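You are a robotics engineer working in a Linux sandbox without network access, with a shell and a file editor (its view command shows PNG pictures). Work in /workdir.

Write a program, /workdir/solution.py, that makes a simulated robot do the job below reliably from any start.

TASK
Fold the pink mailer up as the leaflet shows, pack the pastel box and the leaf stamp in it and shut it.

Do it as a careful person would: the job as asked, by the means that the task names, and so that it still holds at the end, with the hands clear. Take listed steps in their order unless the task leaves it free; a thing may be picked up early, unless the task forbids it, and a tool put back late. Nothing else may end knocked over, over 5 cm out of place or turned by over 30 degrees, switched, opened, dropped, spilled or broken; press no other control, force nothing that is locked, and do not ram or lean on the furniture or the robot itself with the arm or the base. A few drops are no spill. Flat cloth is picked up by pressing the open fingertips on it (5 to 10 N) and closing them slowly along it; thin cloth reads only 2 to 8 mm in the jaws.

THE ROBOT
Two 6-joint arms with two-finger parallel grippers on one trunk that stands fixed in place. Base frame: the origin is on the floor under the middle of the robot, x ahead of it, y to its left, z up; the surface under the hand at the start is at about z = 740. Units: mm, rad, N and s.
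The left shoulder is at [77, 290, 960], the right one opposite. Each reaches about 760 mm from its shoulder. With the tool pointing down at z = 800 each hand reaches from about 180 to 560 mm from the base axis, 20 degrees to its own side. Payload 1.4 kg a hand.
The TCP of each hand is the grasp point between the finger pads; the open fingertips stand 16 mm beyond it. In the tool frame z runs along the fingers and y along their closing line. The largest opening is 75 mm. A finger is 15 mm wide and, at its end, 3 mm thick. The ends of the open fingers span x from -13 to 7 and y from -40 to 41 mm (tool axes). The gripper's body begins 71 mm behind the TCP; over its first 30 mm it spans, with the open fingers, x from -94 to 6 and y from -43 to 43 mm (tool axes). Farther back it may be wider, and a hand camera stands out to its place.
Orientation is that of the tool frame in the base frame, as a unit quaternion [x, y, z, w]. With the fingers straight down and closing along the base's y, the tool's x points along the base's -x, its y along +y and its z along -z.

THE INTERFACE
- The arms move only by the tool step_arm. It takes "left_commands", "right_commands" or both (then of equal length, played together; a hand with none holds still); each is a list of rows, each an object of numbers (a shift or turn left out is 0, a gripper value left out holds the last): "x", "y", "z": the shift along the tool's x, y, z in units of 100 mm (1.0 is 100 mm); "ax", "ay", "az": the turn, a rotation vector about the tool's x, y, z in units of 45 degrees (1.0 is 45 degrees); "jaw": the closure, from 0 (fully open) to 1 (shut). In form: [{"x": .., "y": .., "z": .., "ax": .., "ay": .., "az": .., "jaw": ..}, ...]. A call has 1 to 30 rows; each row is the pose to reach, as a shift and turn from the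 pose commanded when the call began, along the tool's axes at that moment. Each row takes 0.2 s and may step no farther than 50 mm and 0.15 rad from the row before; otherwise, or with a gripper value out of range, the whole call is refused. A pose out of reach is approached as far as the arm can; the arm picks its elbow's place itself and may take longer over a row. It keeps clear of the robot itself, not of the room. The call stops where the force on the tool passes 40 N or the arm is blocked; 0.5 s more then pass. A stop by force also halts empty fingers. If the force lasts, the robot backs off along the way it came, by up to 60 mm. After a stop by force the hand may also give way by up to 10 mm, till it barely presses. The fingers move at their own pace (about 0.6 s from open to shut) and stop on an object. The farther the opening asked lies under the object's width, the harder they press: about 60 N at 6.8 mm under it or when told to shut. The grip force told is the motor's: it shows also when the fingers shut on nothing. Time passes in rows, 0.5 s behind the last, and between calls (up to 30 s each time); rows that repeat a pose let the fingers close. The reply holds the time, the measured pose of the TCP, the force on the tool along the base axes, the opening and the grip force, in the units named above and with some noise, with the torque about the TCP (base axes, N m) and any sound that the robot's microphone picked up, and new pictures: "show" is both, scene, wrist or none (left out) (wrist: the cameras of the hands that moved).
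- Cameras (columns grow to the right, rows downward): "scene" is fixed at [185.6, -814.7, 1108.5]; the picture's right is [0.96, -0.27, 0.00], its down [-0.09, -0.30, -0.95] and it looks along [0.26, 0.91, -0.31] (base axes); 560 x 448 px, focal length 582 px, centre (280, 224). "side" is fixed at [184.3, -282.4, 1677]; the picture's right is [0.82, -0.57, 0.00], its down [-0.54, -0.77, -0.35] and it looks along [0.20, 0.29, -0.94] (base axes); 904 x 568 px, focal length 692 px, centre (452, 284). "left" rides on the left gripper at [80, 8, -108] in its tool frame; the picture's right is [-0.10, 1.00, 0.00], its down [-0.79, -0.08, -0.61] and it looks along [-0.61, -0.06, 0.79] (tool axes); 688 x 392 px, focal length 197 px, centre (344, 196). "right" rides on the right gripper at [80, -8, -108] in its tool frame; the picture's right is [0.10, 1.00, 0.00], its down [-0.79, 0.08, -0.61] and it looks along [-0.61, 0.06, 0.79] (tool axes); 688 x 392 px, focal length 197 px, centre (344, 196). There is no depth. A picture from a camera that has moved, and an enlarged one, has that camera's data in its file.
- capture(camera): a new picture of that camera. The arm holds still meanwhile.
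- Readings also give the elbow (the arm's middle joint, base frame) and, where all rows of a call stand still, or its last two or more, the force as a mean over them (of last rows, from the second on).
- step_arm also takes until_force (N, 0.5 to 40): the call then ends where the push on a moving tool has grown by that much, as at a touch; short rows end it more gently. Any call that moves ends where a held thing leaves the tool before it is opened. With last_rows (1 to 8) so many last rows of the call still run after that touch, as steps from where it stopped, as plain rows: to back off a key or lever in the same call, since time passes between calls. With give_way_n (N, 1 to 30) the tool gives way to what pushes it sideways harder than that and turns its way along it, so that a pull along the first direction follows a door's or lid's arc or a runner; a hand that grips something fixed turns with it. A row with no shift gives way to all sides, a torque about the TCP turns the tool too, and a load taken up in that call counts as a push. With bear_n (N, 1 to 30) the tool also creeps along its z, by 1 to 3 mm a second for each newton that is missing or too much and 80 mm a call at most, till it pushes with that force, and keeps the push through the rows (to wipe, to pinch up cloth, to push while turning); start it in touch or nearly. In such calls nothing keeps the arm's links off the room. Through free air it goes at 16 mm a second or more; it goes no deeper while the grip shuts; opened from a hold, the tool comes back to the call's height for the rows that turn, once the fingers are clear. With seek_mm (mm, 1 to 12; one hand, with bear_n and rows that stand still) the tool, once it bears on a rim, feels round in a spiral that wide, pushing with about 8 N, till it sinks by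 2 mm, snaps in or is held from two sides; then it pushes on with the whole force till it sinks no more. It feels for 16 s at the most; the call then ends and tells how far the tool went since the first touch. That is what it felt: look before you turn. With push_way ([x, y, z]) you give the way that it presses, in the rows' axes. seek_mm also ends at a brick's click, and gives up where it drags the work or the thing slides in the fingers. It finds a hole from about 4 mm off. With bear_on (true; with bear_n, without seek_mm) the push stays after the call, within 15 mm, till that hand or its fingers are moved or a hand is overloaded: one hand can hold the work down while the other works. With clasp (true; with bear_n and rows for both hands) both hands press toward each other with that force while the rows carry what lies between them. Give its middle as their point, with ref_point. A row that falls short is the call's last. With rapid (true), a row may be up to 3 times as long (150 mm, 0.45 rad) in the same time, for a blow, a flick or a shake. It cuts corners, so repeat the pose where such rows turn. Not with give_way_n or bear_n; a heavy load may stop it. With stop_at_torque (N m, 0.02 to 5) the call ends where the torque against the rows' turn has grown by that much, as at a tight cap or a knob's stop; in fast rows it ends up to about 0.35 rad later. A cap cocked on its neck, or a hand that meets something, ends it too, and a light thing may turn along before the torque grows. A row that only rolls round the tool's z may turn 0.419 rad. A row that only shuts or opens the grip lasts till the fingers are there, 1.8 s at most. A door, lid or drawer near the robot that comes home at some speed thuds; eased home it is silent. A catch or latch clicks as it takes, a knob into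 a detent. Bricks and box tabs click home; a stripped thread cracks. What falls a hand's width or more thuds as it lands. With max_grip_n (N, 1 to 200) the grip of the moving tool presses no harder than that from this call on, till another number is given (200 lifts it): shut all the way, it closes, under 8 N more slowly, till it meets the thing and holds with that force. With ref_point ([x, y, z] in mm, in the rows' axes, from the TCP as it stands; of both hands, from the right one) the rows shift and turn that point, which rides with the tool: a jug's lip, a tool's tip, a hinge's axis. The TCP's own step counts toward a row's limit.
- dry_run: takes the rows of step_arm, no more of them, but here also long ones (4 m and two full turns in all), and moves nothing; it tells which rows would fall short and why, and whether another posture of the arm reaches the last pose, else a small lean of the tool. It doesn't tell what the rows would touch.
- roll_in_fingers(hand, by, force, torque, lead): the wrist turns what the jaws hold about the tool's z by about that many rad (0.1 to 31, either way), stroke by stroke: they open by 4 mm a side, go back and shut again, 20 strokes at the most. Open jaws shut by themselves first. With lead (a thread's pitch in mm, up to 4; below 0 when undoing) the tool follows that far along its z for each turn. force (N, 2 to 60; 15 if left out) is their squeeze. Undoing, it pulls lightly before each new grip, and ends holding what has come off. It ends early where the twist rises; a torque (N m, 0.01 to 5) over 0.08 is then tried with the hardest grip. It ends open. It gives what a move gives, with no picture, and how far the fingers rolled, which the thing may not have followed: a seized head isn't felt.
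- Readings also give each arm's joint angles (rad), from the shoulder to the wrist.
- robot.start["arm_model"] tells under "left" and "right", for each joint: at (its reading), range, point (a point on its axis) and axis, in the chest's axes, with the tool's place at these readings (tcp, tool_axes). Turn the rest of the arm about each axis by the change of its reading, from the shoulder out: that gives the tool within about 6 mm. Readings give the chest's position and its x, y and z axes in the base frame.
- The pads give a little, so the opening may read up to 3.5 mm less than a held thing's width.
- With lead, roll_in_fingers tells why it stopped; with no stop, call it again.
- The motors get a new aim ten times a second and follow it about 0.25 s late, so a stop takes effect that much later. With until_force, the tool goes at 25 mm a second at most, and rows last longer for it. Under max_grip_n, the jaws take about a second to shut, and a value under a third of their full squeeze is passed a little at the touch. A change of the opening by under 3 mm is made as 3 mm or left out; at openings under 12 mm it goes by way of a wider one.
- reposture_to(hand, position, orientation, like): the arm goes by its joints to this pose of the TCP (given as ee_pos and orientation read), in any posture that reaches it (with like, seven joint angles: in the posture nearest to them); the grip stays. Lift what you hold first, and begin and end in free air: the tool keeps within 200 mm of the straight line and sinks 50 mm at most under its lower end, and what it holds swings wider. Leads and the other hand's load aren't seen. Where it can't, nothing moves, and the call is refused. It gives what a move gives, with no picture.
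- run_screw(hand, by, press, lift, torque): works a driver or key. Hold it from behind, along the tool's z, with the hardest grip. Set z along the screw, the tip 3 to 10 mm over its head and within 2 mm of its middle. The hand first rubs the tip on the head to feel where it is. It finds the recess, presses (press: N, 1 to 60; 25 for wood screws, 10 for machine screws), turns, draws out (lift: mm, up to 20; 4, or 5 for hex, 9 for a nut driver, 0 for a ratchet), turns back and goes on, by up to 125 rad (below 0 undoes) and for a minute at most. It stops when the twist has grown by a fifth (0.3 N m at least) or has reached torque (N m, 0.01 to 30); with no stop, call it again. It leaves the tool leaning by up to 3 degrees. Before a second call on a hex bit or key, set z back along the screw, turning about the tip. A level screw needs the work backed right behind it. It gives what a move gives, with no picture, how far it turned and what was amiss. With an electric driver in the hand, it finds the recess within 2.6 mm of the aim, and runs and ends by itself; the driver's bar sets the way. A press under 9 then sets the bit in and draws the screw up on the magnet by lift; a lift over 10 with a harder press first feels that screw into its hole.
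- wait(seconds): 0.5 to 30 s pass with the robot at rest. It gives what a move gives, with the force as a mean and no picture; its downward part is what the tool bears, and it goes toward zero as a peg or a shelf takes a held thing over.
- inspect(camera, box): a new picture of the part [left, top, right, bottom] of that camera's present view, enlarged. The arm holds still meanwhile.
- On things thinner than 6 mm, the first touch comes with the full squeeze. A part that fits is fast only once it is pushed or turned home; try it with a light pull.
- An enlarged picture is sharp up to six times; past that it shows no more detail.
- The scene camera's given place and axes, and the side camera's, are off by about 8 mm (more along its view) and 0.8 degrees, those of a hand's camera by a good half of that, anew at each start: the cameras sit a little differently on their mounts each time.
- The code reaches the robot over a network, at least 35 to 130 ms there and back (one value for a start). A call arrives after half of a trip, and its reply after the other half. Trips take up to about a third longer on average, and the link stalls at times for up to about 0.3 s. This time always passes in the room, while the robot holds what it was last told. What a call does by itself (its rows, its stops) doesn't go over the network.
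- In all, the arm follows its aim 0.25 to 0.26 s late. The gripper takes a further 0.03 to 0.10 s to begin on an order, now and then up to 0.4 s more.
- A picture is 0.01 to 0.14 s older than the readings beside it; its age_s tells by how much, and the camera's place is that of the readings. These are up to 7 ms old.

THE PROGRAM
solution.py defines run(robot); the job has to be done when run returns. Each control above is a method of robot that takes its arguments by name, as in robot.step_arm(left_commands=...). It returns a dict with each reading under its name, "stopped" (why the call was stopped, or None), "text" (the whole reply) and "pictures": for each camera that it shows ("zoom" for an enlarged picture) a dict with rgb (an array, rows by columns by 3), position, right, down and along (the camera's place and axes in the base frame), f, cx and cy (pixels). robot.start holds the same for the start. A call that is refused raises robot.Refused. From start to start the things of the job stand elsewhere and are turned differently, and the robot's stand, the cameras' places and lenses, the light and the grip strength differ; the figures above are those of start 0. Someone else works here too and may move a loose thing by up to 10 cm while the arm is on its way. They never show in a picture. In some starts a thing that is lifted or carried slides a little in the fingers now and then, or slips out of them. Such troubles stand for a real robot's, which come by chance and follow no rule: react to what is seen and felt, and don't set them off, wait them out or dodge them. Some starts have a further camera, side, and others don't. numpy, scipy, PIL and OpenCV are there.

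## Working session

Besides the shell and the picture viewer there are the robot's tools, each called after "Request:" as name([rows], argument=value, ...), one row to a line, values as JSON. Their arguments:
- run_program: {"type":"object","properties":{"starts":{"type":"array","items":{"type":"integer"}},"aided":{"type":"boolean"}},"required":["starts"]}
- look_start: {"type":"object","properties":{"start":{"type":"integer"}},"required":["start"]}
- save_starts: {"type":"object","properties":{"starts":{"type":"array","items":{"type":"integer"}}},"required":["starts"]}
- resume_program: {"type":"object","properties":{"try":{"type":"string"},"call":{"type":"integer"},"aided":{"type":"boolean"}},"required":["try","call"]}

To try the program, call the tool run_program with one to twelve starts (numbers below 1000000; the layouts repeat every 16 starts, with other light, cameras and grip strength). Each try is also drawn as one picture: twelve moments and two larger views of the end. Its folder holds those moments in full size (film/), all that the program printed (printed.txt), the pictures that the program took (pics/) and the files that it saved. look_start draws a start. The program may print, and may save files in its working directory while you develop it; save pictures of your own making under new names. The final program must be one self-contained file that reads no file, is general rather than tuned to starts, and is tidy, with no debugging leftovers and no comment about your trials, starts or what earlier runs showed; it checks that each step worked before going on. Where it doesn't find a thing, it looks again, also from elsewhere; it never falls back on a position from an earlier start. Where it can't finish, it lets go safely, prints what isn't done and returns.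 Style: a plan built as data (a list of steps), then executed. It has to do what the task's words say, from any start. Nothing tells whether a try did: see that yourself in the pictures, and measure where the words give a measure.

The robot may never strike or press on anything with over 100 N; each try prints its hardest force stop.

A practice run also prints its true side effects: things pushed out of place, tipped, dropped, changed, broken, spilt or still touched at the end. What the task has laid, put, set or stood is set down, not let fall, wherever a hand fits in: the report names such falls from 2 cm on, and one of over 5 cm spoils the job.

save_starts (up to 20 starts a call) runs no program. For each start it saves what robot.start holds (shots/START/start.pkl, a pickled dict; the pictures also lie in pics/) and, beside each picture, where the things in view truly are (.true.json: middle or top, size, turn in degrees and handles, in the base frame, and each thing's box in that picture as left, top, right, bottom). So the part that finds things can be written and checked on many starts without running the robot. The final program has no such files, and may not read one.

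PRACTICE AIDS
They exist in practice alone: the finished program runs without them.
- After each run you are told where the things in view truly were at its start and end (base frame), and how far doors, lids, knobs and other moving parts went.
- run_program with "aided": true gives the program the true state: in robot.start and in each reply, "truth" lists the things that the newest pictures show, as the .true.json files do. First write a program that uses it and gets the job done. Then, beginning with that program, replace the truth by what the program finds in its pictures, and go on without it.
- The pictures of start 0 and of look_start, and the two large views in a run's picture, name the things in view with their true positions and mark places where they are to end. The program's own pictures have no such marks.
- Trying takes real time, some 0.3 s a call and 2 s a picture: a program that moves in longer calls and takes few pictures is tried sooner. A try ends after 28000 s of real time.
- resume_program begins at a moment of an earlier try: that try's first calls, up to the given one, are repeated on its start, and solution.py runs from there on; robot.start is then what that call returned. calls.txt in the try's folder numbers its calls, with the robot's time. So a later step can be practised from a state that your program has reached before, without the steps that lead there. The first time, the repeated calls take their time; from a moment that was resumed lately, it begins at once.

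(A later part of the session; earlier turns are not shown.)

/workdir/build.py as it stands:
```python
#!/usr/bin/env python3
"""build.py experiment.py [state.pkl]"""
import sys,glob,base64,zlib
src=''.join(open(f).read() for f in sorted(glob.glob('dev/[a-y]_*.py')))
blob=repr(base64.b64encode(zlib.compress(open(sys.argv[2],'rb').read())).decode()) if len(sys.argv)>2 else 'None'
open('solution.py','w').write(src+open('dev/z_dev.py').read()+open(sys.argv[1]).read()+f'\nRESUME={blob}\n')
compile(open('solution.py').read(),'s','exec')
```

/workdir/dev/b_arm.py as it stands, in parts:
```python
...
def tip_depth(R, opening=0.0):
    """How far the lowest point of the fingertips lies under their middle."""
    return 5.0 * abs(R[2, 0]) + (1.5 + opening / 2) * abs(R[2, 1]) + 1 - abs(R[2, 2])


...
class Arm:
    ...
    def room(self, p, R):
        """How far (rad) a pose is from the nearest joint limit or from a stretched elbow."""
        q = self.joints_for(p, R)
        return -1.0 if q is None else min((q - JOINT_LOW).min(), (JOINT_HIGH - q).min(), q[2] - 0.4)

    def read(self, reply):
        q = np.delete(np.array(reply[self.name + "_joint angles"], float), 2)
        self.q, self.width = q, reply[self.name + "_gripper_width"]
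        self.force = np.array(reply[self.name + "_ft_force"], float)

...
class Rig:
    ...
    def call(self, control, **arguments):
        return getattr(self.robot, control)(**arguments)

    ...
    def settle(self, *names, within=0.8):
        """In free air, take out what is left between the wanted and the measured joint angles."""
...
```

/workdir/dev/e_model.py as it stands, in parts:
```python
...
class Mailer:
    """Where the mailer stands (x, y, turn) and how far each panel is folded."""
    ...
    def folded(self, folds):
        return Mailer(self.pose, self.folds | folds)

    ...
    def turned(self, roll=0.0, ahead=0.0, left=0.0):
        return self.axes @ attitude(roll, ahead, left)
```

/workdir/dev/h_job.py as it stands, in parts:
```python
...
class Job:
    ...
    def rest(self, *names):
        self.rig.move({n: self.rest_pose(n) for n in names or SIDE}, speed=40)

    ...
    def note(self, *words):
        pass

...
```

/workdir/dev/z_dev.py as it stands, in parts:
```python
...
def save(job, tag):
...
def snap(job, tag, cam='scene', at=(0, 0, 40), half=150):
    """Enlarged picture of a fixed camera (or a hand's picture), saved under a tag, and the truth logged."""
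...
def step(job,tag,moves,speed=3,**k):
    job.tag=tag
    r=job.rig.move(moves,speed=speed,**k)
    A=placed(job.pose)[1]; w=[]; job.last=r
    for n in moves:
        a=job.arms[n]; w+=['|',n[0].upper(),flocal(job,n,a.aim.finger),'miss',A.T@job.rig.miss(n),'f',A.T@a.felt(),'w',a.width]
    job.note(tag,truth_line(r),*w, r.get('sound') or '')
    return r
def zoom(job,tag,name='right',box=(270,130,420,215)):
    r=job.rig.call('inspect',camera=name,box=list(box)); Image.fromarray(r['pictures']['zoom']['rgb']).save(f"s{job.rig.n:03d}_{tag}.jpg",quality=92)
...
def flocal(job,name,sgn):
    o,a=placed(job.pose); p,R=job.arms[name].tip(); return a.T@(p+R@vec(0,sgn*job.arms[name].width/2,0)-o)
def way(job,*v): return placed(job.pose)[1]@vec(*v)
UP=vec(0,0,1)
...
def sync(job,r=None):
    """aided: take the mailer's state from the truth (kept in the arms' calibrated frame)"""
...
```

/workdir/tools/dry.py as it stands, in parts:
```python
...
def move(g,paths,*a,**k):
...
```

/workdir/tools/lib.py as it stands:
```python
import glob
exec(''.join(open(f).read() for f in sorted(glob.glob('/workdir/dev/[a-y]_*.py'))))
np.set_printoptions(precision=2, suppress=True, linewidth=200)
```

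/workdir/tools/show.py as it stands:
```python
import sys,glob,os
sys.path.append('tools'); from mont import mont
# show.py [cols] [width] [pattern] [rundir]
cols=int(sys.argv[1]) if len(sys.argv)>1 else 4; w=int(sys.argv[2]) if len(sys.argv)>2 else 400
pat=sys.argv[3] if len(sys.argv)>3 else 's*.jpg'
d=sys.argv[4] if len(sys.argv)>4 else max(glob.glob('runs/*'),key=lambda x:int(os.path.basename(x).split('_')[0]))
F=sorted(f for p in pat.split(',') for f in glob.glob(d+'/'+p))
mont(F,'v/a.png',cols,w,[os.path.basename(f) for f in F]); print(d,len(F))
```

Request:
resume_program(try="032_start3", call=110, aided=true)

```text
start 3: the program ran to its end; ended at 498 s after 24 calls; force stops 0; side effects: swap box is still touched; picture: runs/033_start3/film.png
truly, at the start (base frame, mm): pink mailer middle [375.0, -65.0, 741.0], turned -95.0 degrees; pastel box middle [371.0, 290.0, 749.0], turned -29.0 degrees; pink mailer inside top [379.0, -66.0, 743.0], turned -95.0 degrees; leaf stamp middle [412.0, -328.0, 749.0], turned -77.0 degrees; pink mailer right wall top middle [363.0, -218.0, 741.0], turned to -0.0 degrees (shut 90.0, open 0.0); pink mailer right outer wall middle [365.0, -184.0, 741.0], turned to -0.0 degrees (shut 90.0, open 0.0); pink mailer right inner wall middle [360.0, -251.0, 741.0], turned to -0.0 degrees (shut 90.0, open 0.0); pink mailer right front ear middle [286.0, -166.0, 741.0], turned to -0.0 degrees (shut 90.0, open 0.0); pink mailer left front ear middle [303.0, 48.0, 741.0], turned to -0.0 degrees (shut 90.0, open 0.0); pink mailer left inner wall middle [389.0, 120.0, 741.0], turned to -0.0 degrees (shut 90.0, open 0.0); pink mailer left wall top middle [387.0, 87.0, 741.0], turned to -0.0 degrees (shut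 90.0, open 0.0); pink mailer left outer wall middle [384.0, 53.0, 741.0], turned to -0.0 degrees (shut 90.0, open 0.0); pink mailer right back ear middle [447.0, -179.0, 741.0], turned to 0.0 degrees (shut 90.0, open 0.0); pink mailer front wall middle [293.0, -59.0, 741.0], turned to 0.0 degrees (shut 90.0, open 0.0); pink mailer left back ear middle [463.0, 35.0, 741.0], turned to 0.0 degrees (shut 90.0, open 0.0); pink mailer back wall middle [457.0, -72.0, 741.0], turned to -0.0 degrees (shut 90.0, open 0.0)
truly, at the end (base frame, mm): pink mailer middle [393.0, -27.0, 741.0], turned -91.0 degrees; pastel box middle [371.0, 290.0, 749.0], turned -29.0 degrees; pink mailer inside top [397.0, -27.0, 743.0], turned -91.0 degrees; leaf stamp middle [412.0, -328.0, 749.0], turned -77.0 degrees; pink mailer front wall middle [329.0, -26.0, 769.0], turned to 66.3 degrees (shut 90.0, open 0.0); pink mailer back wall middle [475.0, -28.0, 741.0], turned to 0.0 degrees (shut 90.0, open 0.0); pink mailer left outer wall middle [394.0, 92.0, 742.0], turned to 0.1 degrees (shut 90.0, open 0.0); pink mailer left front ear middle [330.0, 81.0, 768.0], turned to -1.0 degrees (shut 90.0, open 0.0); pink mailer right back ear middle [472.0, -135.0, 742.0], turned to 0.2 degrees (shut 90.0, open 0.0); pink mailer right outer wall middle [391.0, -146.0, 741.0], turned to 0.0 degrees (shut 90.0, open 0.0); pink mailer left back ear middle [474.0, 80.0, 742.0], turned to 0.4 degrees (shut 90.0, open 0.0); pink mailer right wall top middle [391.0, -180.0, 742.0], turned to -0.0 degrees (shut 90.0, open 0.0); pink mailer right front ear middle [328.0, -134.0, 768.0], turned to -1.0 degrees (shut 90.0, open 0.0); pink mailer left wall top middle [394.0, 126.0, 742.0], turned to -0.0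 degrees (shut 90.0, open 0.0); pink mailer right inner wall middle [391.0, -213.0, 742.0], turned to -0.0 degrees (shut 90.0, open 0.0); pink mailer lid middle [555.0, -28.0, 742.0], turned to 0.1 degrees (shut 90.0, open 0.0)
truly, parts that move: pink mailer right wall top turns from 90 (shut) to 0 (open) degrees: -0 at the start, -0 to -0 on the way, -0 at the end; pink mailer right outer wall turns from 90 (shut) to 0 (open) degrees: -0 at the start, -0 to 0.2 on the way, 0 at the end; pink mailer right inner wall turns from 90 (shut) to 0 (open) degrees: -0 at the start, -0 to -0 on the way, -0 at the end; pink mailer right front ear turns from 90 (shut) to 0 (open) degrees: -0 at the start, -4.4 to 0.1 on the way, -1 at the end; pink mailer left front ear turns from 90 (shut) to 0 (open) degrees: -0 at the start, -4.4 to -0 on the way, -1 at the end; pink mailer left inner wall turns from 90 (shut) to 0 (open) degrees: -0 at the start, -0 to -0 on the way, -0 at the end; pink mailer left wall top turns from 90 (shut) to 0 (open) degrees: -0 at the start, -0 to -0 on the way, -0 at the end; pink mailer left outer wall turns from 90 (shut) to 0 (open) degrees: -0 at the start, -0 to 0.2 on the way, 0.1 at the end
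```

```bash
cd /workdir && cut -c1-230 runs/033_start3/log.txt; python3 tools/show.py 2 600
```

```text
[111] [372.8 -62.3  -2.7]
[112] clear M375,-64,742 -3 t0 F=81.4 lfe=-1.0 rfe=-1.0 | L [ 58.7  68.6 129.6] miss [-1.3 -1.4 -0.4] f [ 0.5  0.  -0.8] w 65.9 | R [ -84.8 -120.9  131.1] miss [ 0.2 -0.9  1.1] f [ 0.1  0.2 -0.8] w 0.0 
[114] over M375,-64,742 -3 t0 F=81.4 lfe=-1.0 rfe=-1.0 | L [-62.4  44.2  70.5] miss [-0.4 -0.8 -0.2] f [ 0.3  0.  -0.7] w 40.0 
[119] down M375,-64,742 -3 t0 F=81.4 lfe=-1.0 rfe=-1.0 | L [-55.9  45.5  28.9] miss [-0.1  0.5 -0.2] f [ 0.1  0.  -0.5] w 40.0 
[120] shut M375,-64,742 -3 t0 F=81.5 lfe=-1.0 rfe=-1.0 | L [-55.5  46.   27.4] miss [ 0.3  1.  -1.8] f [-0.2  0.   0.3] w 2.2 
[121] tilt M388,-25,742 -1 t0 F=54.3 lfe=-1.0 rfe=-1.0 | L [-56.3  84.7  23.5] miss [-2.3 -0.1 -0.9] f [ 0.9 -0.3  0.2] w 2.2 
[122] tilt M388,-25,742 -1 t0 F=54.3 lfe=-1.0 rfe=-1.0 | L [-71.4  45.   23.5] R [-102.4 -310.5  259.9]
[123] rod M388,-25,742 -1 t0 F=54.3 lfe=-1.0 rfe=-1.0 | R [124.5 -85.6  38.9] miss [-0.5 -0.6 -1.1] f [-0.3  0.  -0.1] w 0.0 
[124] rod M388,-25,742 -1 t0 F=54.3 lfe=-1.0 rfe=-1.0 | L [-71.4  45.   23.5] R [124.5 -85.6  38.9]
[125] lay M393,-27,744 0 t1 F=66.1 lfe=-1.0 rfe=-1.0 | L [-63.4  42.9  27.7] miss [-0.2 -2.1  0.2] f [ 0.6  0.1 -1. ] w 2.2 
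[126] open M393,-27,742 -1 t0 F=66.3 lfe=-1.0 rfe=-1.0 | L [-88.7  44.3  83.8] miss [-0.6 -0.7 -0.5] f [ 0.1 -0.1  0.6] w 40.3 
[127] hold M393,-27,741 -1 t0 F=66.3 lfe=-1.0 rfe=-1.0 | L [ 3.3 13.6  4.7] miss [-6.7  3.6 -0.3] f [  1.5  -0.9 -21.9] w 39.7 
[128] hold M393,-27,741 -1 t0 F=66.3 lfe=-1.0 rfe=-1.0 | L [ 3.3 13.6  4.7] R [124.1 -84.6  38.7]
[129] a45 M393,-27,741 -1 t0 F=66.3 lfe=-1.0 rfe=-1.0 | R [130.8 -80.3  52.7] miss [-1.4 -0.3 -2.6] f [-0.7 -0.3 -0.3] w 0.0 
[130] a60 M393,-27,741 -1 t0 F=66.3 lfe=-1.0 rfe=-1.0 | R [111.7 -80.4  74.7] miss [-0.8 -0.4 -1.3] f [-0.8 -0.3 -0.2] w 0.0 
[131] a75 M393,-27,741 -1 t0 F=66.3 lfe=-1.0 rfe=-1.0 | R [ 85.9 -79.6  86.8] miss [-1.9  0.4 -3.3] f [-0.  -0.2 -0.1] w 0.0 
[132] a90 M393,-27,741 -1 t0 F=66.3 lfe=-1.0 rfe=-1.0 | R [ 58.9 -80.   95.3] miss [-1.2 -0.  -1.2] f [-0.  -0.2  0.2] w 0.0 
[133] a105 M393,-27,741 -1 t0 F=66.3 lfe=-1.0 rfe=-1.0 | R [ 35.9 -80.3  94.6] miss [ 0.6 -0.3 -0.9] f [-0.2  0.  -0. ] w 0.0 
[134] up M393,-27,741 -1 t0 F=66.3 lfe=-1.0 rfe=-1.0 | L [ 2.5 14.   4.1] R [ 35.9 -80.3  94.6]
runs/033_start3 4
```

View /workdir/v/a.png

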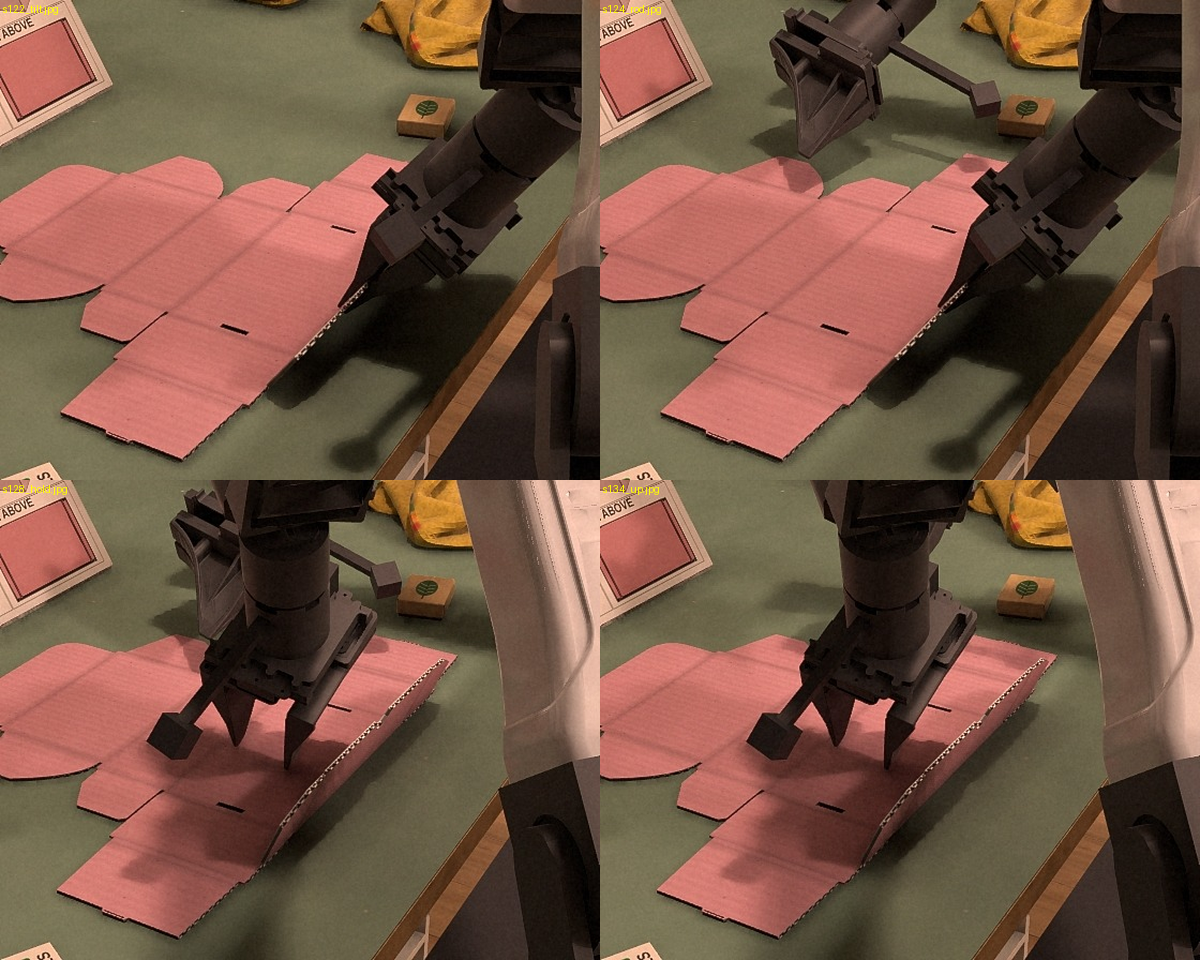

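```bash
cd /workdir && cat > ex/21.py <<'E'
def experiment(job):
    g=job.rig; Z=np.zeros(3); b=job.box
    def grip(b,r=28,v=45): return Aim(b.at(-51.6-r,v,1.5,'front'),b.turned(-90,90-b.folds['front'],0))
    goal=vec(385,-20,0)
    step(job,'drag',{'left':grip(Mailer(goal,b.folds))},speed=10)
    b=sync(job)
    step(job,'open',{'left':[Aim(gap=40,shut=False),Aim(),grip(b,100)]},speed=20,max_grip_n=200)
    job.rest('left'); b=sync(job); job.note(b.pose)
    save(job,'std')
    h='right'; arm=job.arms[h]; v=-100
    for cyc,angles in enumerate([(15,25,32),(25,35,45),(40,48)]):
        b=sync(job); a0=b.folds['back']
        pin=b.at(44,v,3)
        def lean(a):
            e=vec(7.6+58.5*math.cos(a*DEG),58.5*math.sin(a*DEG)-2)
            return b.turned(-90,math.degrees(math.atan2(e[1],e[0])),0),np.linalg.norm(e)
        R,w=lean(a0-(1.5 if cyc==0 else 5)); fin=-np.sign(R[:,1]@b.way(1,0,0))
        if cyc==0:
            g.move({h:[Aim(pin+UP*70,R,w+5,finger=fin),Aim(pin+UP*8)]}); g.settle(h)
        step(job,'down',{h:[Aim(pin,R,w+5),Aim(push=-UP*10)]},speed=4); zoom(job,'down',h,(230,110,460,240))
        step(job,'shut',{h:Aim(gap=w,shut=True)},hold=5,max_grip_n=8)
        step(job,'press',{h:Aim(push=-UP*20)},max_grip_n=11)
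        for a in angles:
            R,w=lean(a); job.box=b.folded({'back':a})
            step(job,f'a{a}',{h:Aim(pin,R,w)},speed=4)
            if arm.width<w-10: break
        snap(job,'lean',half=200)
        g.call('wait',seconds=8)
        step(job,'open',{h:[Aim(gap=w+5,shut=False),Aim(),Aim(push=Z),Aim(pin+UP*3)]},hold=2,max_grip_n=200)
        save(job,f'n{cyc}')
E
./build.py ex/21.py runs/033_start3/st_grip_120.pkl && python3 tools/dry.py | cut -c1-200
```

```text
121 drag: room 0.83 l4 hands 170 beam 108 table 54 l:front=-1@[ -4.  -8. -21.] l:left front ear=-1@[  6.  -8. -21.]
dry ok 153
```

Request:
resume_program(try="033_start3", call=120, aided=true)

```text
start 3: the program ran to its end; ended at 541 s after 29 calls; force stops 0; side effects: none; picture: runs/034_start3/film.png
truly, at the start (base frame, mm): pink mailer middle [375.0, -65.0, 741.0], turned -95.0 degrees; pastel box middle [371.0, 290.0, 749.0], turned -29.0 degrees; pink mailer inside top [379.0, -66.0, 743.0], turned -95.0 degrees; leaf stamp middle [412.0, -328.0, 749.0], turned -77.0 degrees; pink mailer right wall top middle [363.0, -218.0, 741.0], turned to -0.0 degrees (shut 90.0, open 0.0); pink mailer right outer wall middle [365.0, -184.0, 741.0], turned to -0.0 degrees (shut 90.0, open 0.0); pink mailer right inner wall middle [360.0, -251.0, 741.0], turned to -0.0 degrees (shut 90.0, open 0.0); pink mailer right front ear middle [286.0, -166.0, 741.0], turned to -0.0 degrees (shut 90.0, open 0.0); pink mailer left front ear middle [303.0, 48.0, 741.0], turned to -0.0 degrees (shut 90.0, open 0.0); pink mailer left inner wall middle [389.0, 120.0, 741.0], turned to -0.0 degrees (shut 90.0, open 0.0); pink mailer left wall top middle [387.0, 87.0, 741.0],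 turned to -0.0 degrees (shut 90.0, open 0.0); pink mailer left outer wall middle [384.0, 53.0, 741.0], turned to -0.0 degrees (shut 90.0, open 0.0); pink mailer right back ear middle [447.0, -179.0, 741.0], turned to 0.0 degrees (shut 90.0, open 0.0); pink mailer front wall middle [293.0, -59.0, 741.0], turned to 0.0 degrees (shut 90.0, open 0.0); pink mailer left back ear middle [463.0, 35.0, 741.0], turned to 0.0 degrees (shut 90.0, open 0.0); pink mailer back wall middle [457.0, -72.0, 741.0], turned to -0.0 degrees (shut 90.0, open 0.0)
truly, at the end (base frame, mm): pink mailer middle [383.0, -31.0, 742.0], turned -91.0 degrees; pastel box middle [371.0, 290.0, 749.0], turned -29.0 degrees; pink mailer inside top [387.0, -31.0, 743.0], turned -91.0 degrees; leaf stamp middle [412.0, -328.0, 749.0], turned -77.0 degrees; pink mailer right back ear middle [462.0, -140.0, 742.0], turned to 0.0 degrees (shut 90.0, open 0.0); pink mailer right outer wall middle [381.0, -150.0, 742.0], turned to 0.1 degrees (shut 90.0, open 0.0); pink mailer right wall top middle [381.0, -184.0, 742.0], turned to 0.1 degrees (shut 90.0, open 0.0); pink mailer back wall middle [465.0, -32.0, 742.0], turned to 0.0 degrees (shut 90.0, open 0.0); pink mailer right lid wing middle [544.0, -133.0, 742.0], turned to 0.1 degrees (shut 90.0, open 0.0); pink mailer right inner wall middle [380.0, -217.0, 742.0], turned to -0.0 degrees (shut 90.0, open 0.0); pink mailer right front ear middle [325.0, -138.0, 770.0], turned to -0.9 degrees (shut 90.0, open 0.0); pink mailer lid middle [545.0, -34.0, 742.0], turned to 0.0 degrees (shut 90.0, open 0.0); pink mailer front wall middle [326.0, -30.0, 771.0], turned to 80.5 degrees (shut 90.0, open 0.0); pink mailer tuck flap middle [622.0, -35.0, 742.0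], turned to -0.1 degrees (shut 90.0, open 0.0); pink mailer left back ear middle [465.0, 75.0, 742.0], turned to 0.4 degrees (shut 90.0, open 0.0); pink mailer left lid wing middle [547.0, 66.0, 742.0], turned to 0.4 degrees (shut 90.0, open 0.0)
truly, parts that move: pink mailer right wall top turns from 90 (shut) to 0 (open) degrees: -0 at the start, -0 to 0.2 on the way, 0.1 at the end; pink mailer right outer wall turns from 90 (shut) to 0 (open) degrees: -0 at the start, -0 to 0.2 on the way, 0.1 at the end; pink mailer right inner wall turns from 90 (shut) to 0 (open) degrees: -0 at the start, -0 to -0 on the way, -0 at the end; pink mailer right front ear turns from 90 (shut) to 0 (open) degrees: -0 at the start, -1 to -0 on the way, -0.9 at the end; pink mailer left front ear turns from 90 (shut) to 0 (open) degrees: -0 at the start, -1 to -0 on the way, -1 at the end; pink mailer left inner wall turns from 90 (shut) to 0 (open) degrees: -0 at the start, -0 to -0 on the way, -0 at the end; pink mailer left wall top turns from 90 (shut) to 0 (open) degrees: -0 at the start, -0 to -0 on the way, -0 at the end; pink mailer left outer wall turns from 90 (shut) to 0 (open) degrees: -0 at the start, -0 to 0.4 on the way, 0 at the end
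 self.play({n: r + r[-1:] * hold for n, r in rows.items()}, **options)
           ~~~~~~~~~^^^^^^^^^^^^^^^^^^^^^^^^^^^^^^^^^^^^^^^^^^^^^^^^^^^^^^^^^^^^
  File "solution.py", line 321, in play
    raise Trouble(reply["stopped"] or "a pose is out of reach")
<run_path>.Trouble: stopped in row 15 (right hand): the arm was blocked (hand on something outside); the commanded pose is now the measured one
```

```bash
cd /workdir && cut -c1-230 runs/034_start3/log.txt; python3 tools/show.py 2 500
```

```text
[121] drag M386,-25,743 -1 t1 B=0.5 F=80.9 lfe=-1.0 rfe=-1.0 | L [-48.4  84.4  28.3] miss [-0.8 -0.8 -0.9] f [0.  0.2 0.1] w 2.2 
[122] open M386,-25,742 -1 t0 F=80.9 lfe=-1.0 rfe=-1.0 | L [-67.4  43.6 100.2] miss [ 0.  -1.4 -0. ] f [ 0.3  0.  -0.2] w 40.3 
[123] [383.8 -23.3  -0.7]
[129] down M386,-25,742 -1 t0 F=80.9 rfe=-1.0 | R [  44.8 -102.3    1.8] miss [ 0.6 -2.2 -1. ] f [-0.4  0.3 -9.1] w 70.7 
[131] shut M387,-25,742 0 t0 F=80.9 rfe=-1.0 | R [  47.7 -102.3    1.7] miss [ 2.1 -2.3 -0.8] f [-0.7  0.2 -9.1] w 63.0 
[132] press M387,-25,742 0 t0 F=80.9 rfe=-1.0 | R [  48.6 -102.3   -0.4] miss [ 1.6 -2.4 -2.8] f [ -0.7  -0.  -17.9] w 60.2 
[133] a15 M387,-25,742 0 t0 F=80.8 rfe=-1.0 | R [  51.2 -104.1    0.5] miss [-4.  -4.2 -5. ] f [ -0.6  -0.2 -17.9] w 42.6 
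[134] lean M387,-25,742 0 t0 F=80.8 rfe=-1.0 | L [-98.5 352.2 263.8] R [  72.1 -104.2    4.6]
[136] open M390,-26,742 0 t0 F=80.7 rfe=-1.0 | R [  50.1 -102.     6.3] miss [ 6.  -2.1  0.9] f [-0.5  0.6  0.5] w 70.4 
[137] down M390,-26,742 0 t0 F=80.7 rfe=-1.0 | R [  44.8 -101.8    5.9] miss [ 0.2 -1.5  3.1] f [  0.    0.5 -10.5] w 70.1 
[139] shut M391,-26,741 0 t0 F=80.7 rfe=-1.0 | R [  66.9 -100.4    1.4] miss [10.8 -0.3  0.8] f [-1.6 -0.1 -7.6] w 41.6 
[140] press M390,-26,742 0 t0 F=80.7 rfe=-1.0 | R [  70.3 -101.     0. ] miss [12.2 -1.  -0.4] f [ -1.9  -0.2 -17.2] w 37.8 
[141] a25 M392,-28,742 1 t0 F=80.7 rfe=-1.0 | R [  70.  -103.5    0.6] miss [ -4.3  -3.5 -13.8] f [-4.2 -2.3 -8.8] w 0.0 
[142] lean M392,-28,742 1 t0 F=80.7 rfe=-1.0 | L [-96.  355.1 264.4] R [  70.  -103.5    0.6]
[144] open M388,-25,742 -1 t0 F=80.6 rfe=-0.9 | R [  49.3 -102.9    5.7] miss [ 5.3 -3.1  0.2] f [-0.6  0.6  0.8] w 70.1 
[145] down M388,-25,742 -1 t0 F=80.6 rfe=-0.9 | R [  46.5 -101.1    6.1] miss [ 1.8 -0.7  3.4] f [  0.    0.6 -10.7] w 69.8 
[147] shut M389,-25,742 -1 t0 F=80.6 rfe=-0.9 | R [  65.6 -101.2    0.5] miss [10.4 -1.2 -0.3] f [-1.7 -0.  -8.1] w 43.5 
[148] press M389,-25,742 -1 t0 F=80.6 rfe=-0.9 | R [  68.5 -101.4   -0.3] miss [12.2 -1.4 -0.9] f [ -2.   -0.1 -17.5] w 41.3 
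[149] TEXT stops so far: 1 / stopped in row 15 (right hand): the arm was blocked (hand on something outside); the commanded pose is now the measured one
Traceback (most recent call last):
  File "solution.py", line 822, in run
    try: experiment(job)
         ~~~~~~~~~~^^^^^
  File "solution.py", line 895, in experiment
    step(job,f'a{a}',{h:Aim(pin,R,w)},speed=4)
    ~~~~^^^^^^^^^^^^^^^^^^^^^^^^^^^^^^^^^^^^^^
  File "solution.py", line 826, in step
    r=job.rig.move(moves,speed=speed,**k)
  File "solution.py", line 294, in move
    return self.play({n: r + r[-1:] * hold for n, r in rows.items()}, **options)
           ~~~~~~~~~^^^^^^^^^^^^^^^^^^^^^^^^^^^^^^^^^^^^^^^^^^^^^^^^^^^^^^^^^^^^
  File "solution.py", line 321, in play
    raise Trouble(reply["stopped"] or "a pose is out of reach")
<run_path>.Trouble: stopped in row 15 (right hand): the arm was blocked (hand on something outside); the commanded pose is now the measured one

runs/034_start3 5
```

View /workdir/v/a.png

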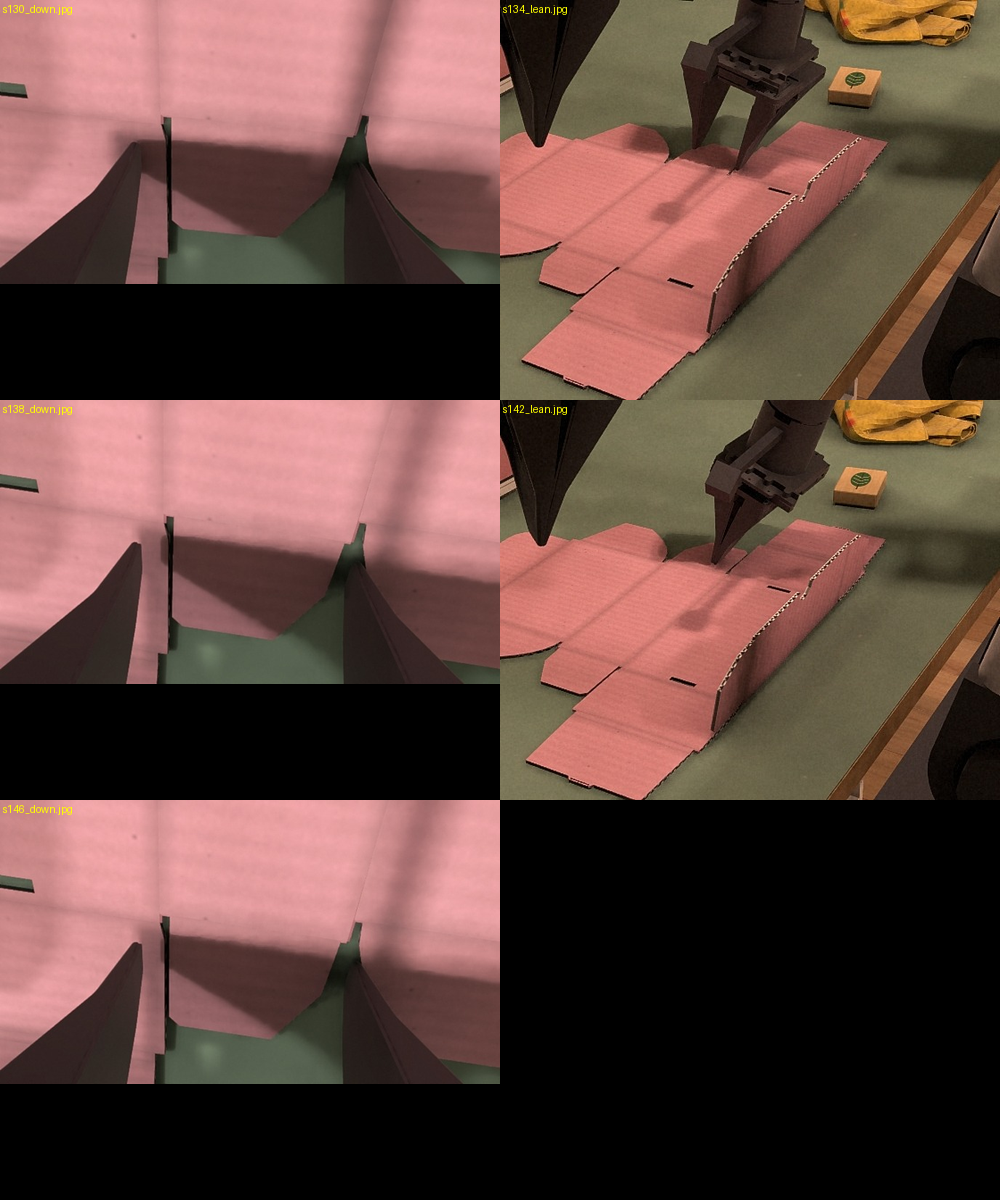

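```bash
cd /workdir && cat > ex/22.py <<'E'
def experiment(job):
    g=job.rig; Z=np.zeros(3); b=job.box
    h='right'; arm=job.arms[h]
    for v,grip,d,phi in ((-98,7,13,1),(-98,9,13,0),(-103,7,13,1)):
        b=sync(job)
        pin=b.at(51.6-d,v,3)
        def lean(a):
            e=vec(d+58.5*math.cos(a*DEG),58.5*math.sin(a*DEG)-2)
            return b.turned(-90,math.degrees(math.atan2(e[1],e[0])),0),np.linalg.norm(e)
        R,w=lean(-phi); fin=-np.sign(R[:,1]@b.way(1,0,0))
        g.move({h:[Aim(pin+UP*40,R,75,finger=fin),Aim(pin+UP*8)]}); g.settle(h)
        step(job,'down',{h:[Aim(pin,R,75),Aim(push=-UP*12)]},speed=4); job.note(flocal(job,h,-fin))
        step(job,'shut',{h:Aim(gap=w,shut=True)},hold=5,max_grip_n=grip); job.note(flocal(job,h,-fin));zoom(job,'shut',h,(230,110,460,240))
        step(job,'press',{h:Aim(push=-UP*22)}); job.note(flocal(job,h,-fin))
        for a in (4,8,12,18,25,32):
            R,w=lean(a); job.box=b.folded({'back':a})
            step(job,f'a{a}',{h:Aim(pin,R,w)},speed=3); job.note(flocal(job,h,-fin))
            if a==8: zoom(job,'a8',h,(230,110,460,240))
            if arm.width<w-10: break
        else:
            save(job,'n'); break
        step(job,'open',{h:[Aim(gap=75,shut=False),Aim(),Aim(push=Z),Aim(pin+UP*20)]},hold=2,max_grip_n=200,speed=10)
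E
./build.py ex/22.py runs/034_start3/st_std_123.pkl && python3 tools/dry.py | cut -c1-200
```

```text
dry ok 136
```

Request:
resume_program(try="034_start3", call=123, aided=true)

```text
start 3: the program ran to its end; ended at 536 s after 37 calls; force stops 0; side effects: none; picture: runs/035_start3/film.png
truly, at the start (base frame, mm): pink mailer middle [375.0, -65.0, 741.0], turned -95.0 degrees; pastel box middle [371.0, 290.0, 749.0], turned -29.0 degrees; pink mailer inside top [379.0, -66.0, 743.0], turned -95.0 degrees; leaf stamp middle [412.0, -328.0, 749.0], turned -77.0 degrees; pink mailer right wall top middle [363.0, -218.0, 741.0], turned to -0.0 degrees (shut 90.0, open 0.0); pink mailer right outer wall middle [365.0, -184.0, 741.0], turned to -0.0 degrees (shut 90.0, open 0.0); pink mailer right inner wall middle [360.0, -251.0, 741.0], turned to -0.0 degrees (shut 90.0, open 0.0); pink mailer right front ear middle [286.0, -166.0, 741.0], turned to -0.0 degrees (shut 90.0, open 0.0); pink mailer left front ear middle [303.0, 48.0, 741.0], turned to -0.0 degrees (shut 90.0, open 0.0); pink mailer left inner wall middle [389.0, 120.0, 741.0], turned to -0.0 degrees (shut 90.0, open 0.0); pink mailer left wall top middle [387.0, 87.0, 741.0], turned to -0.0 degrees (shut 90.0, open 0.0); pink mailer left outer wall middle [384.0, 53.0, 741.0], turned to -0.0 degrees (shut 90.0, open 0.0); pink mailer right back ear middle [447.0, -179.0, 741.0], turned to 0.0 degrees (shut 90.0, open 0.0); pink mailer front wall middle [293.0, -59.0, 741.0], turned to 0.0 degrees (shut 90.0, open 0.0); pink mailer left back ear middle [463.0, 35.0, 741.0], turned to 0.0 degrees (shut 90.0, open 0.0); pink mailer back wall middle [457.0, -72.0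, 741.0], turned to -0.0 degrees (shut 90.0, open 0.0)
truly, at the end (base frame, mm): pink mailer middle [391.0, -27.0, 744.0], turned -90.0 degrees; pastel box middle [371.0, 290.0, 749.0], turned -29.0 degrees; pink mailer inside top [395.0, -27.0, 745.0], turned -90.0 degrees; leaf stamp middle [412.0, -328.0, 749.0], turned -77.0 degrees; pink mailer right back ear middle [471.0, -135.0, 742.0], turned to -0.1 degrees (shut 90.0, open 0.0); pink mailer right outer wall middle [391.0, -146.0, 744.0], turned to -0.0 degrees (shut 90.0, open 0.0); pink mailer right wall top middle [391.0, -180.0, 744.0], turned to 0.3 degrees (shut 90.0, open 0.0); pink mailer right lid wing middle [553.0, -127.0, 742.0], turned to 0.1 degrees (shut 90.0, open 0.0); pink mailer back wall middle [473.0, -27.0, 742.0], turned to 3.9 degrees (shut 90.0, open 0.0); pink mailer right inner wall middle [391.0, -213.0, 744.0], turned to 0.0 degrees (shut 90.0, open 0.0); pink mailer right front ear middle [336.0, -134.0, 776.0], turned to -0.9 degrees (shut 90.0, open 0.0); pink mailer lid middle [554.0, -27.0, 742.0], turned to -1.3 degrees (shut 90.0, open 0.0); pink mailer front wall middle [336.0, -27.0, 777.0], turned to 80.4 degrees (shut 90.0, open 0.0); pink mailer tuck flap middle [630.0, -28.0, 742.0], turned to -0.1 degrees (shut 90.0, open 0.0); pink mailer left back ear middle [472.0, 80.0, 742.0], turned to 0.4 degrees (shut 90.0, open 0.0); pink mailer left lid wing middle [554.0, 72.0, 742.0], turned to 0.4 degrees (shut 90.0, open 0.0)
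truly, parts that move: pink mailer right wall top turns from 90 (shut) to 0 (open) degrees: -0 at the start, -0 to 0.3 on the way, 0.3 at the end; pink mailer right outer wall turns from 90 (shut) to 0 (open) degrees: -0 at the start, -0 to 0.6 on the way, -0 at the end; pink mailer right inner wall turns from 90 (shut) to 0 (open) degrees: -0 at the start, -0 to 0.1 on the way, 0 at the end; pink mailer right front ear turns from 90 (shut) to 0 (open) degrees: -0 at the start, -1 to -0 on the way, -0.9 at the end; pink mailer left front ear turns from 90 (shut) to 0 (open) degrees: -0 at the start, -1 to -0 on the way, -1 at the end; pink mailer left inner wall turns from 90 (shut) to 0 (open) degrees: -0 at the start, -0 to -0 on the way, -0 at the end; pink mailer left wall top turns from 90 (shut) to 0 (open) degrees: -0 at the start, -0 to -0 on the way, -0 at the end; pink mailer left outer wall turns from 90 (shut) to 0 (open) degrees: -0 at the start, -0 to 0.4 on the way, 0.1 at the end
```

```bash
cd /workdir && cut -c1-230 runs/035_start3/log.txt | sed 's/F=8[0-9.]* //; s/[lr]fe=-[01].[0-9] //g'; python3 tools/show.py 2 500
```

```text
[126] down M386,-25,742 -1 t0 | R [ 39.8 -99.4   1.3] miss [ 1.  -1.5 -1.4] f [ -0.3   0.  -11.1] w 74.6 
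[126] [114.3 -99.6  -1.4]
[127] shut M387,-25,741 0 t0 B=0.5 | R [ 43.5 -99.3   1.1] miss [ 2.8 -1.4 -1.3] f [ -0.6  -0.  -10.9] w 67.2 
[127] [110.7 -99.5  -0.8]
[129] press M387,-25,742 0 t0 B=0.7 | R [  43.2 -100.    -0.1] miss [ 2.4 -2.2 -2.5] f [ -0.7  -0.1 -20.2] w 67.2 
[129] [ 110.3 -100.4   -2. ]
[130] a4 M387,-25,742 0 t0 B=5.3 rbe=0.9 | R [ 42.6 -99.5   0. ] miss [ 1.9 -1.6 -2.6] f [ -0.6  -0.2 -20.1] w 67.2 
[130] [109.8 -99.7   2.8]
[131] a8 M387,-25,742 0 t0 B=8.8 rbe=2.9 | R [ 42.1 -99.1   0.5] miss [ 1.3 -1.2 -2.5] f [ -0.8  -0.3 -21.5] w 66.9 
[131] [108.7 -99.3   6.7]
[133] a12 M387,-25,742 0 t0 B=12.0 rbe=5.6 | R [ 41.4 -99.5   0. ] miss [ 0.8 -1.6 -3.1] f [ -0.5  -0.2 -20.7] w 66.9 
[133] [107.6 -99.8   9.8]
[134] a18 M390,-26,742 0 t0 | R [  45.6 -100.7    0.5] miss [-11.1  -2.6  -7.2] f [  0.1  -0.7 -18.2] w 33.0 
[134] [  78.  -100.5    7.2]
[135] open M390,-26,742 0 t0 | R [  39.5 -101.8   22.6] miss [ 0.9 -4.  -0.3] f [-0.2  0.7 -0.1] w 74.9 
[137] down M390,-26,742 0 t0 | R [ 37.6 -99.7   1.4] miss [-1.1 -1.6 -1.5] f [ -0.1   0.  -10.6] w 74.9 
[137] [112.4 -99.6  -0.5]
[138] shut M389,-26,741 0 t0 B=0.8 rbe=0.5 | R [  41.6 -100.2    0.9] miss [ 0.2 -2.2 -1.8] f [ -0.4   0.  -10.4] w 65.9 
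[138] [ 107.5 -100.2   -0.4]
[140] press M389,-26,742 0 t0 B=0.8 rbe=0.6 | R [  41.1 -100.8   -0.4] miss [-0.3 -2.8 -3.1] f [ -0.4  -0.  -19.9] w 65.9 
[140] [ 106.9 -100.8   -1.8]
[141] a4 M389,-26,742 0 t0 B=4.5 rbe=1.2 | R [  42.6 -100.4   -0.2] miss [ 0.3 -2.4 -3.1] f [ -0.5  -0.  -20.2] w 64.0 
[141] [ 106.5 -100.4    2.1]
[142] a8 M389,-26,742 0 t0 B=8.2 rbe=1.9 | R [  40.9 -100.7   -0.6] miss [-1.3 -2.7 -3.8] f [ -0.6  -0.2 -19.9] w 64.0 
[142] [ 104.7 -100.7    5.1]
[144] a12 M389,-26,742 0 t0 B=11.2 rbe=4.1 | R [  40.8 -100.4   -0. ] miss [-1.4 -2.5 -3.6] f [ -0.3  -0.  -21.1] w 63.7 
[144] [ 103.8 -100.5    8.9]
[145] a18 M389,-26,742 0 t1 B=7.1 L=0.5 rbe=2.4 ro=0.6 | R [  39.9 -100.3   -0. ] miss [-2.5 -2.4 -4.2] f [ -0.3  -0.2 -21.3] w 62.4 
[145] [ 100.8 -100.6   13.7]
[146] a25 M391,-26,742 0 t0 B=0.5 rbe=0.5 | R [  40.5 -101.7   -0.6] miss [-10.9  -3.6  -8.8] f [  0.   -0.5 -19.1] w 42.2 
[146] [  80.8 -101.4   11.8]
[147] open M391,-26,742 0 t0 B=0.5 rbe=0.5 | R [  39.4 -101.8   22.2] miss [ 0.7 -4.1 -0.7] f [-0.2  0.6 -0.2] w 74.9 
[149] down M391,-26,742 0 t0 B=0.5 rbe=0.5 | R [  38.6 -106.1    0.8] miss [-0.2 -3.1 -1.9] f [ -0.4   0.2 -11. ] w 74.6 
[149] [ 113.1 -106.    -1.9]
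[150] shut M392,-26,742 0 t0 B=0.7 rbe=0.5 | R [  41.6 -105.     1. ] miss [ 1.  -1.8 -1.6] f [ -0.5   0.  -10.6] w 67.5 
[150] [ 109.  -104.7   -1.1]
[152] press M392,-26,742 0 t0 B=0.7 rbe=0.5 | R [  41.3 -106.5   -0.7] miss [ 0.7 -3.5 -3.3] f [ -0.6   0.2 -20.7] w 67.5 
[152] [ 108.7 -106.5   -2.9]
[153] a4 M392,-26,742 0 t0 B=4.9 rbe=2.8 | R [  40.6 -105.5   -0.2] miss [-0.1 -2.4 -3.1] f [ -0.5   0.  -20.9] w 67.2 
[153] [ 107.8 -105.4    2.1]
[154] a8 M392,-27,742 0 t0 B=8.0 rbe=5.9 | R [  41.6 -106.2   -0.3] miss [-0.1 -3.2 -3.4] f [ -0.5   0.1 -20.6] w 65.0 
[154] [ 106.4 -106.3    5.5]
[156] a12 M392,-27,742 0 t0 B=11.3 rbe=7.0 | R [  41.5 -106.3   -0.5] miss [-0.2 -3.4 -4. ] f [ -0.5   0.1 -21. ] w 64.6 
[156] [ 105.4 -106.4    8.7]
[157] a18 M392,-27,742 0 t0 B=15.9 rbe=11.4 | R [  39.1 -106.8   -1. ] miss [-2.3 -3.9 -5. ] f [ -0.4   0.1 -20.7] w 64.6 
[157] [ 102.1 -107.    13.2]
[158] a25 M392,-27,742 0 t0 B=21.7 rbe=13.4 | R [  37.2 -107.4   -1.4] miss [-3.9 -4.4 -5.9] f [  0.    0.3 -21.4] w 64.0 
[158] [  98.1 -107.5   18.3]
[159] a32 M391,-27,742 0 t0 B=3.7 L=-1.4 | R [  38.4 -107.6   -1.2] miss [-7.7 -4.5 -8.3] f [ -1.   -0.6 -18.7] w 51.8 
[159] [  85.9 -107.5   19.6]
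[160] open M391,-27,744 0 t3 B=3.9 L=-1.3 | R [  39.4 -107.2   22.5] miss [ 0.8 -4.4 -0.6] f [ 0.1  0.8 -0.4] w 74.9 
runs/035_start3 6
```

```bash
cd /workdir && cat > ex/23.py <<'E'
def about(aim,point,axis,angle,turn=None):
    Q=rot(axis*angle*DEG); T=Q if turn is None else rot(axis*turn*DEG)
    return Aim(point+Q@(aim.p-point),T@aim.R)
def experiment(job):
    g=job.rig; Z=np.zeros(3); b=sync(job); V=b.way(0,1,0)
    R=b.turned(-90,0,-15); foot=b.at(-51.6,55,3+tip_depth(R)+1)
    g.move({'left':[Aim(foot+vec(0,0,100)+b.way(-10,0,0),R,36,finger=0),Aim(foot+b.way(0,0,6))]})
    step(job,'shut',{'left':[Aim(foot),Aim(gap=3,shut=True)]},hold=5,max_grip_n=40)
    step(job,'pin',{'right':[Aim(b.at(78,-45,80),b.turned(90,0,25),30),Aim(b.at(78,-45,8)),Aim(b.at(78,-45,5),push=-UP*15)]},speed=25)
    hinge=b.at(51.6,0,1.5); a0=Aim(foot,R)
    for a in (15,30,45,60):
        step(job,f'lift{a}',{'left':about(a0,hinge,V,a,a*0.35)},speed=8)
    snap(job,'lift',half=220)
    g.call('wait',seconds=8)
    step(job,'ease',{'left':[about(a0,hinge,V,a,a*0.35) for a in (45,33)]},speed=10)
    step(job,'off',{'right':[Aim(push=Z),Aim(b.at(70,-100,100)),Aim(b.at(50,-220,130))]},speed=30)
    step(job,'lower',{'left':[about(a0,hinge,V,a,a*0.35) for a in (20,10,0)]},speed=10)
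    save(job,'low')
    ax=b.at(-51.6,0,1.5)
    for a in (0,20,35,46,52):
        w=about(a0,ax,V,a); w.push=-UP*8
        step(job,f'over{a}',{'left':w},speed=6)
    snap(job,'over',half=220)
    g.call('wait',seconds=8)
    step(job,'back',{'left':about(a0,ax,V,-5)},speed=8)
    step(job,'open',{'left':Aim(gap=30,shut=False)},hold=2,max_grip_n=200)
    save(job,'fb')
E
./build.py ex/23.py runs/034_start3/st_std_123.pkl && python3 tools/dry.py -v| cut -c1-200
```

```text
125 open: room 0.33 l4 hands 241 beam 132 table 36 
126 shut: room 1.09 l4 hands 258 beam 139 table 30 l:front=1@[  6.  -2. -21.]
127 pin: room 0.33 r4 hands 44 beam 171 table 27 
128 lift15: room 0.89 l4 hands 30 beam 143 table 36 l:front=4@[  6. -11. -30.]
129 lift30: room 0.67 l4 hands 18 beam 157 table 61 
130 lift45: room 0.43 l4 hands 12 beam 178 table 84 
131 lift60: room 0.15 l4 hands 9 beam 205 table 102 
134 ease: room 0.25 l4 hands 13 beam 176 table 83 
135 off: room 0.5 r6 hands 5 beam 243 table 27 
136 lower: room 0.69 l4 hands 165 beam 139 table 30 l:front=1@[  6.  -2. -21.]
137 over0: room 1.1 l4 hands 185 beam 139 table 30 l:front=1@[  6.  -2. -21.]
138 over20: room 0.63 l4 hands 169 beam 147 table 25 l:front=2@[  6.  -8. -21.]
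139 over35: room 0.22 l4 hands 160 beam 179 table 19 
ok',job.rig.n)
         ~~~~~~~~~~~~^^^^^
  File "<string>", line 892, in experiment
  File "<string>", line 826, in step
  File "/workdir/tools/dry.py", line 33, in move
    r=mv(g,paths,*a,**k); N=max(map(len,REC.values())); hh=bm=tb=999; room=(9,)
  File "<string>", line 293, in move
  File "/workdir/tools/dry.py", line 27, in command
    r=cmd(a,aim); REC[a.name].append((aim,a.wanted)); return r
  File "<string>", line 209, in command
sol.Trouble: the left hand cannot reach [336.  32. 744.]

over46
```

```bash
cd /workdir && cat > /tmp/t.py <<'E'
exec(open('/workdir/tools/lib.py').read())
arm=Arm('left')
for pose in [(385,-20,0),(400,0,0),(360,0,0),(400,0,15),(400,0,-15),(400,40,25),(380,60,30)]:
    b=Mailer(pose); V=b.way(0,1,0); out=[]
    for roll,lean,v in [(90,-10,72),(90,-22,72),(-90,-20,72),(-90,-35,72),(-90,-45,72)]:
        R=b.turned(roll,0,lean); p=b.at(-51.6,v,5)
        out.append('%d/%d:'%(roll,lean)+','.join('%.2f'%arm.room(p,rot(V*a*DEG)@R) for a in (-40,0,35,48)))
    print(pose,' '.join(out))
E
python3 /tmp/t.py
```

```text
(385, -20, 0) 90/-10:-0.15,-0.09,0.10,-0.00 90/-22:-0.02,-0.02,0.13,0.19 -90/-20:0.49,1.01,0.36,-0.05 -90/-35:0.33,0.82,0.61,0.23 -90/-45:0.20,0.72,0.59,0.42
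(400, 0, 0) 90/-10:-0.07,-0.01,0.15,-0.06 90/-22:0.06,0.06,0.19,0.12 -90/-20:0.45,1.02,0.31,-0.12 -90/-35:0.31,0.85,0.52,0.14 -90/-45:0.23,0.76,0.60,0.30
(360, 0, 0) 90/-10:-0.17,-0.08,0.12,0.13 90/-22:-0.02,0.01,0.15,0.23 -90/-20:0.36,0.86,0.47,0.12 -90/-35:0.20,0.68,0.69,0.33 -90/-45:0.04,0.59,0.60,0.49
(400, 0, 15) 90/-10:-0.52,-0.38,-0.13,-0.00 90/-22:-0.34,-0.33,-0.14,-0.03 -90/-20:0.61,0.95,0.63,0.30 -90/-35:0.38,0.70,0.70,0.57 -90/-45:0.19,0.57,0.58,0.46
(400, 0, -15) 90/-10:0.31,0.33,0.04,-1.00 90/-22:0.42,0.42,0.13,-0.30 -90/-20:0.41,0.80,-0.00,-1.00 -90/-35:0.38,0.69,0.11,-1.00 -90/-45:0.41,0.61,0.16,-0.31
(400, 40, 25) 90/-10:-0.76,-0.53,-0.23,-0.09 90/-22:-0.54,-0.49,-0.27,-0.14 -90/-20:0.60,0.82,0.83,0.54 -90/-35:0.34,0.56,0.70,0.55 -90/-45:0.16,0.41,0.60,0.45
(380, 60, 30) 90/-10:-0.97,-0.65,-0.31,-0.15 90/-22:-0.74,-0.61,-0.35,-0.21 -90/-20:0.57,0.69,0.84,0.68 -90/-35:0.30,0.43,0.71,0.54 -90/-45:0.15,0.28,0.61,0.46
```

```bash
cd /workdir && sed -i 's/R=b.turned(-90,0,-15); foot=b.at(-51.6,55/R=b.turned(-90,0,-35); foot=b.at(-51.6,50/; s/b.at(78,-45,80),b.turned(90,0,25)/b.at(78,-55,80),b.turned(90,0,32)/; s/b.at(78,-45,8)),Aim(b.at(78,-45,5)/b.at(78,-55,9)),Aim(b.at(78,-55,6)/; s/for a in (0,20,35,46,52)/for a in (0,20,35,46,50)/' ex/23.py && ./build.py ex/23.py runs/034_start3/st_std_123.pkl && python3 tools/dry.py -v| cut -c1-200
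```

```text
125 open: room 0.34 l4 hands 288 beam 125 table 32 
126 shut: room 0.91 l3 hands 326 beam 139 table 26 l:front=0@[  6.  -2. -21.] l:left front ear=4@[  6.  -2. -48.]
127 pin: room 0.33 r4 hands 62 beam 168 table 26 
128 lift15: room 0.94 l3 hands 58 beam 143 table 32 l:front=2@[  6. -14. -36.]
129 lift30: room 0.94 l5 hands 57 beam 156 table 57 
130 lift45: room 0.77 l4 hands 52 beam 176 table 79 
131 lift60: room 0.51 l4 hands 53 beam 202 table 97 
134 ease: room 0.6 l4 hands 52 beam 175 table 79 
135 off: room 0.44 r6 hands 54 beam 242 table 26 
136 lower: room 0.91 l3 hands 202 beam 139 table 26 l:front=0@[  6.  -2. -21.] l:left front ear=4@[  6.  -2. -48.]
137 over0: room 0.91 l3 hands 225 beam 139 table 26 l:front=0@[  6.  -2. -21.] l:left front ear=4@[  6.  -2. -48.]
138 over20: room 0.86 l5 hands 225 beam 147 table 21 l:front=1@[  6.  -8. -21.] l:left front ear=3@[  6. -20. -54.]
139 over35: room 0.6 l4 hands 225 beam 174 table 16 
140 over46: room 0.26 l4 hands 225 beam 196 table 11 
141 over50: room 0.12 l4 hands 229 beam 205 table 9 l:floor=5@[  6.   8. -21.]
144 back: room 0.31 l4 hands 225 beam 124 table 12 l:front=-1@[  6.  -2. -24.] l:left front ear=0@[  6.  -2. -54.]
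145 open: room 0.83 l3 hands 225 beam 124 table 24 
dry ok 145
```

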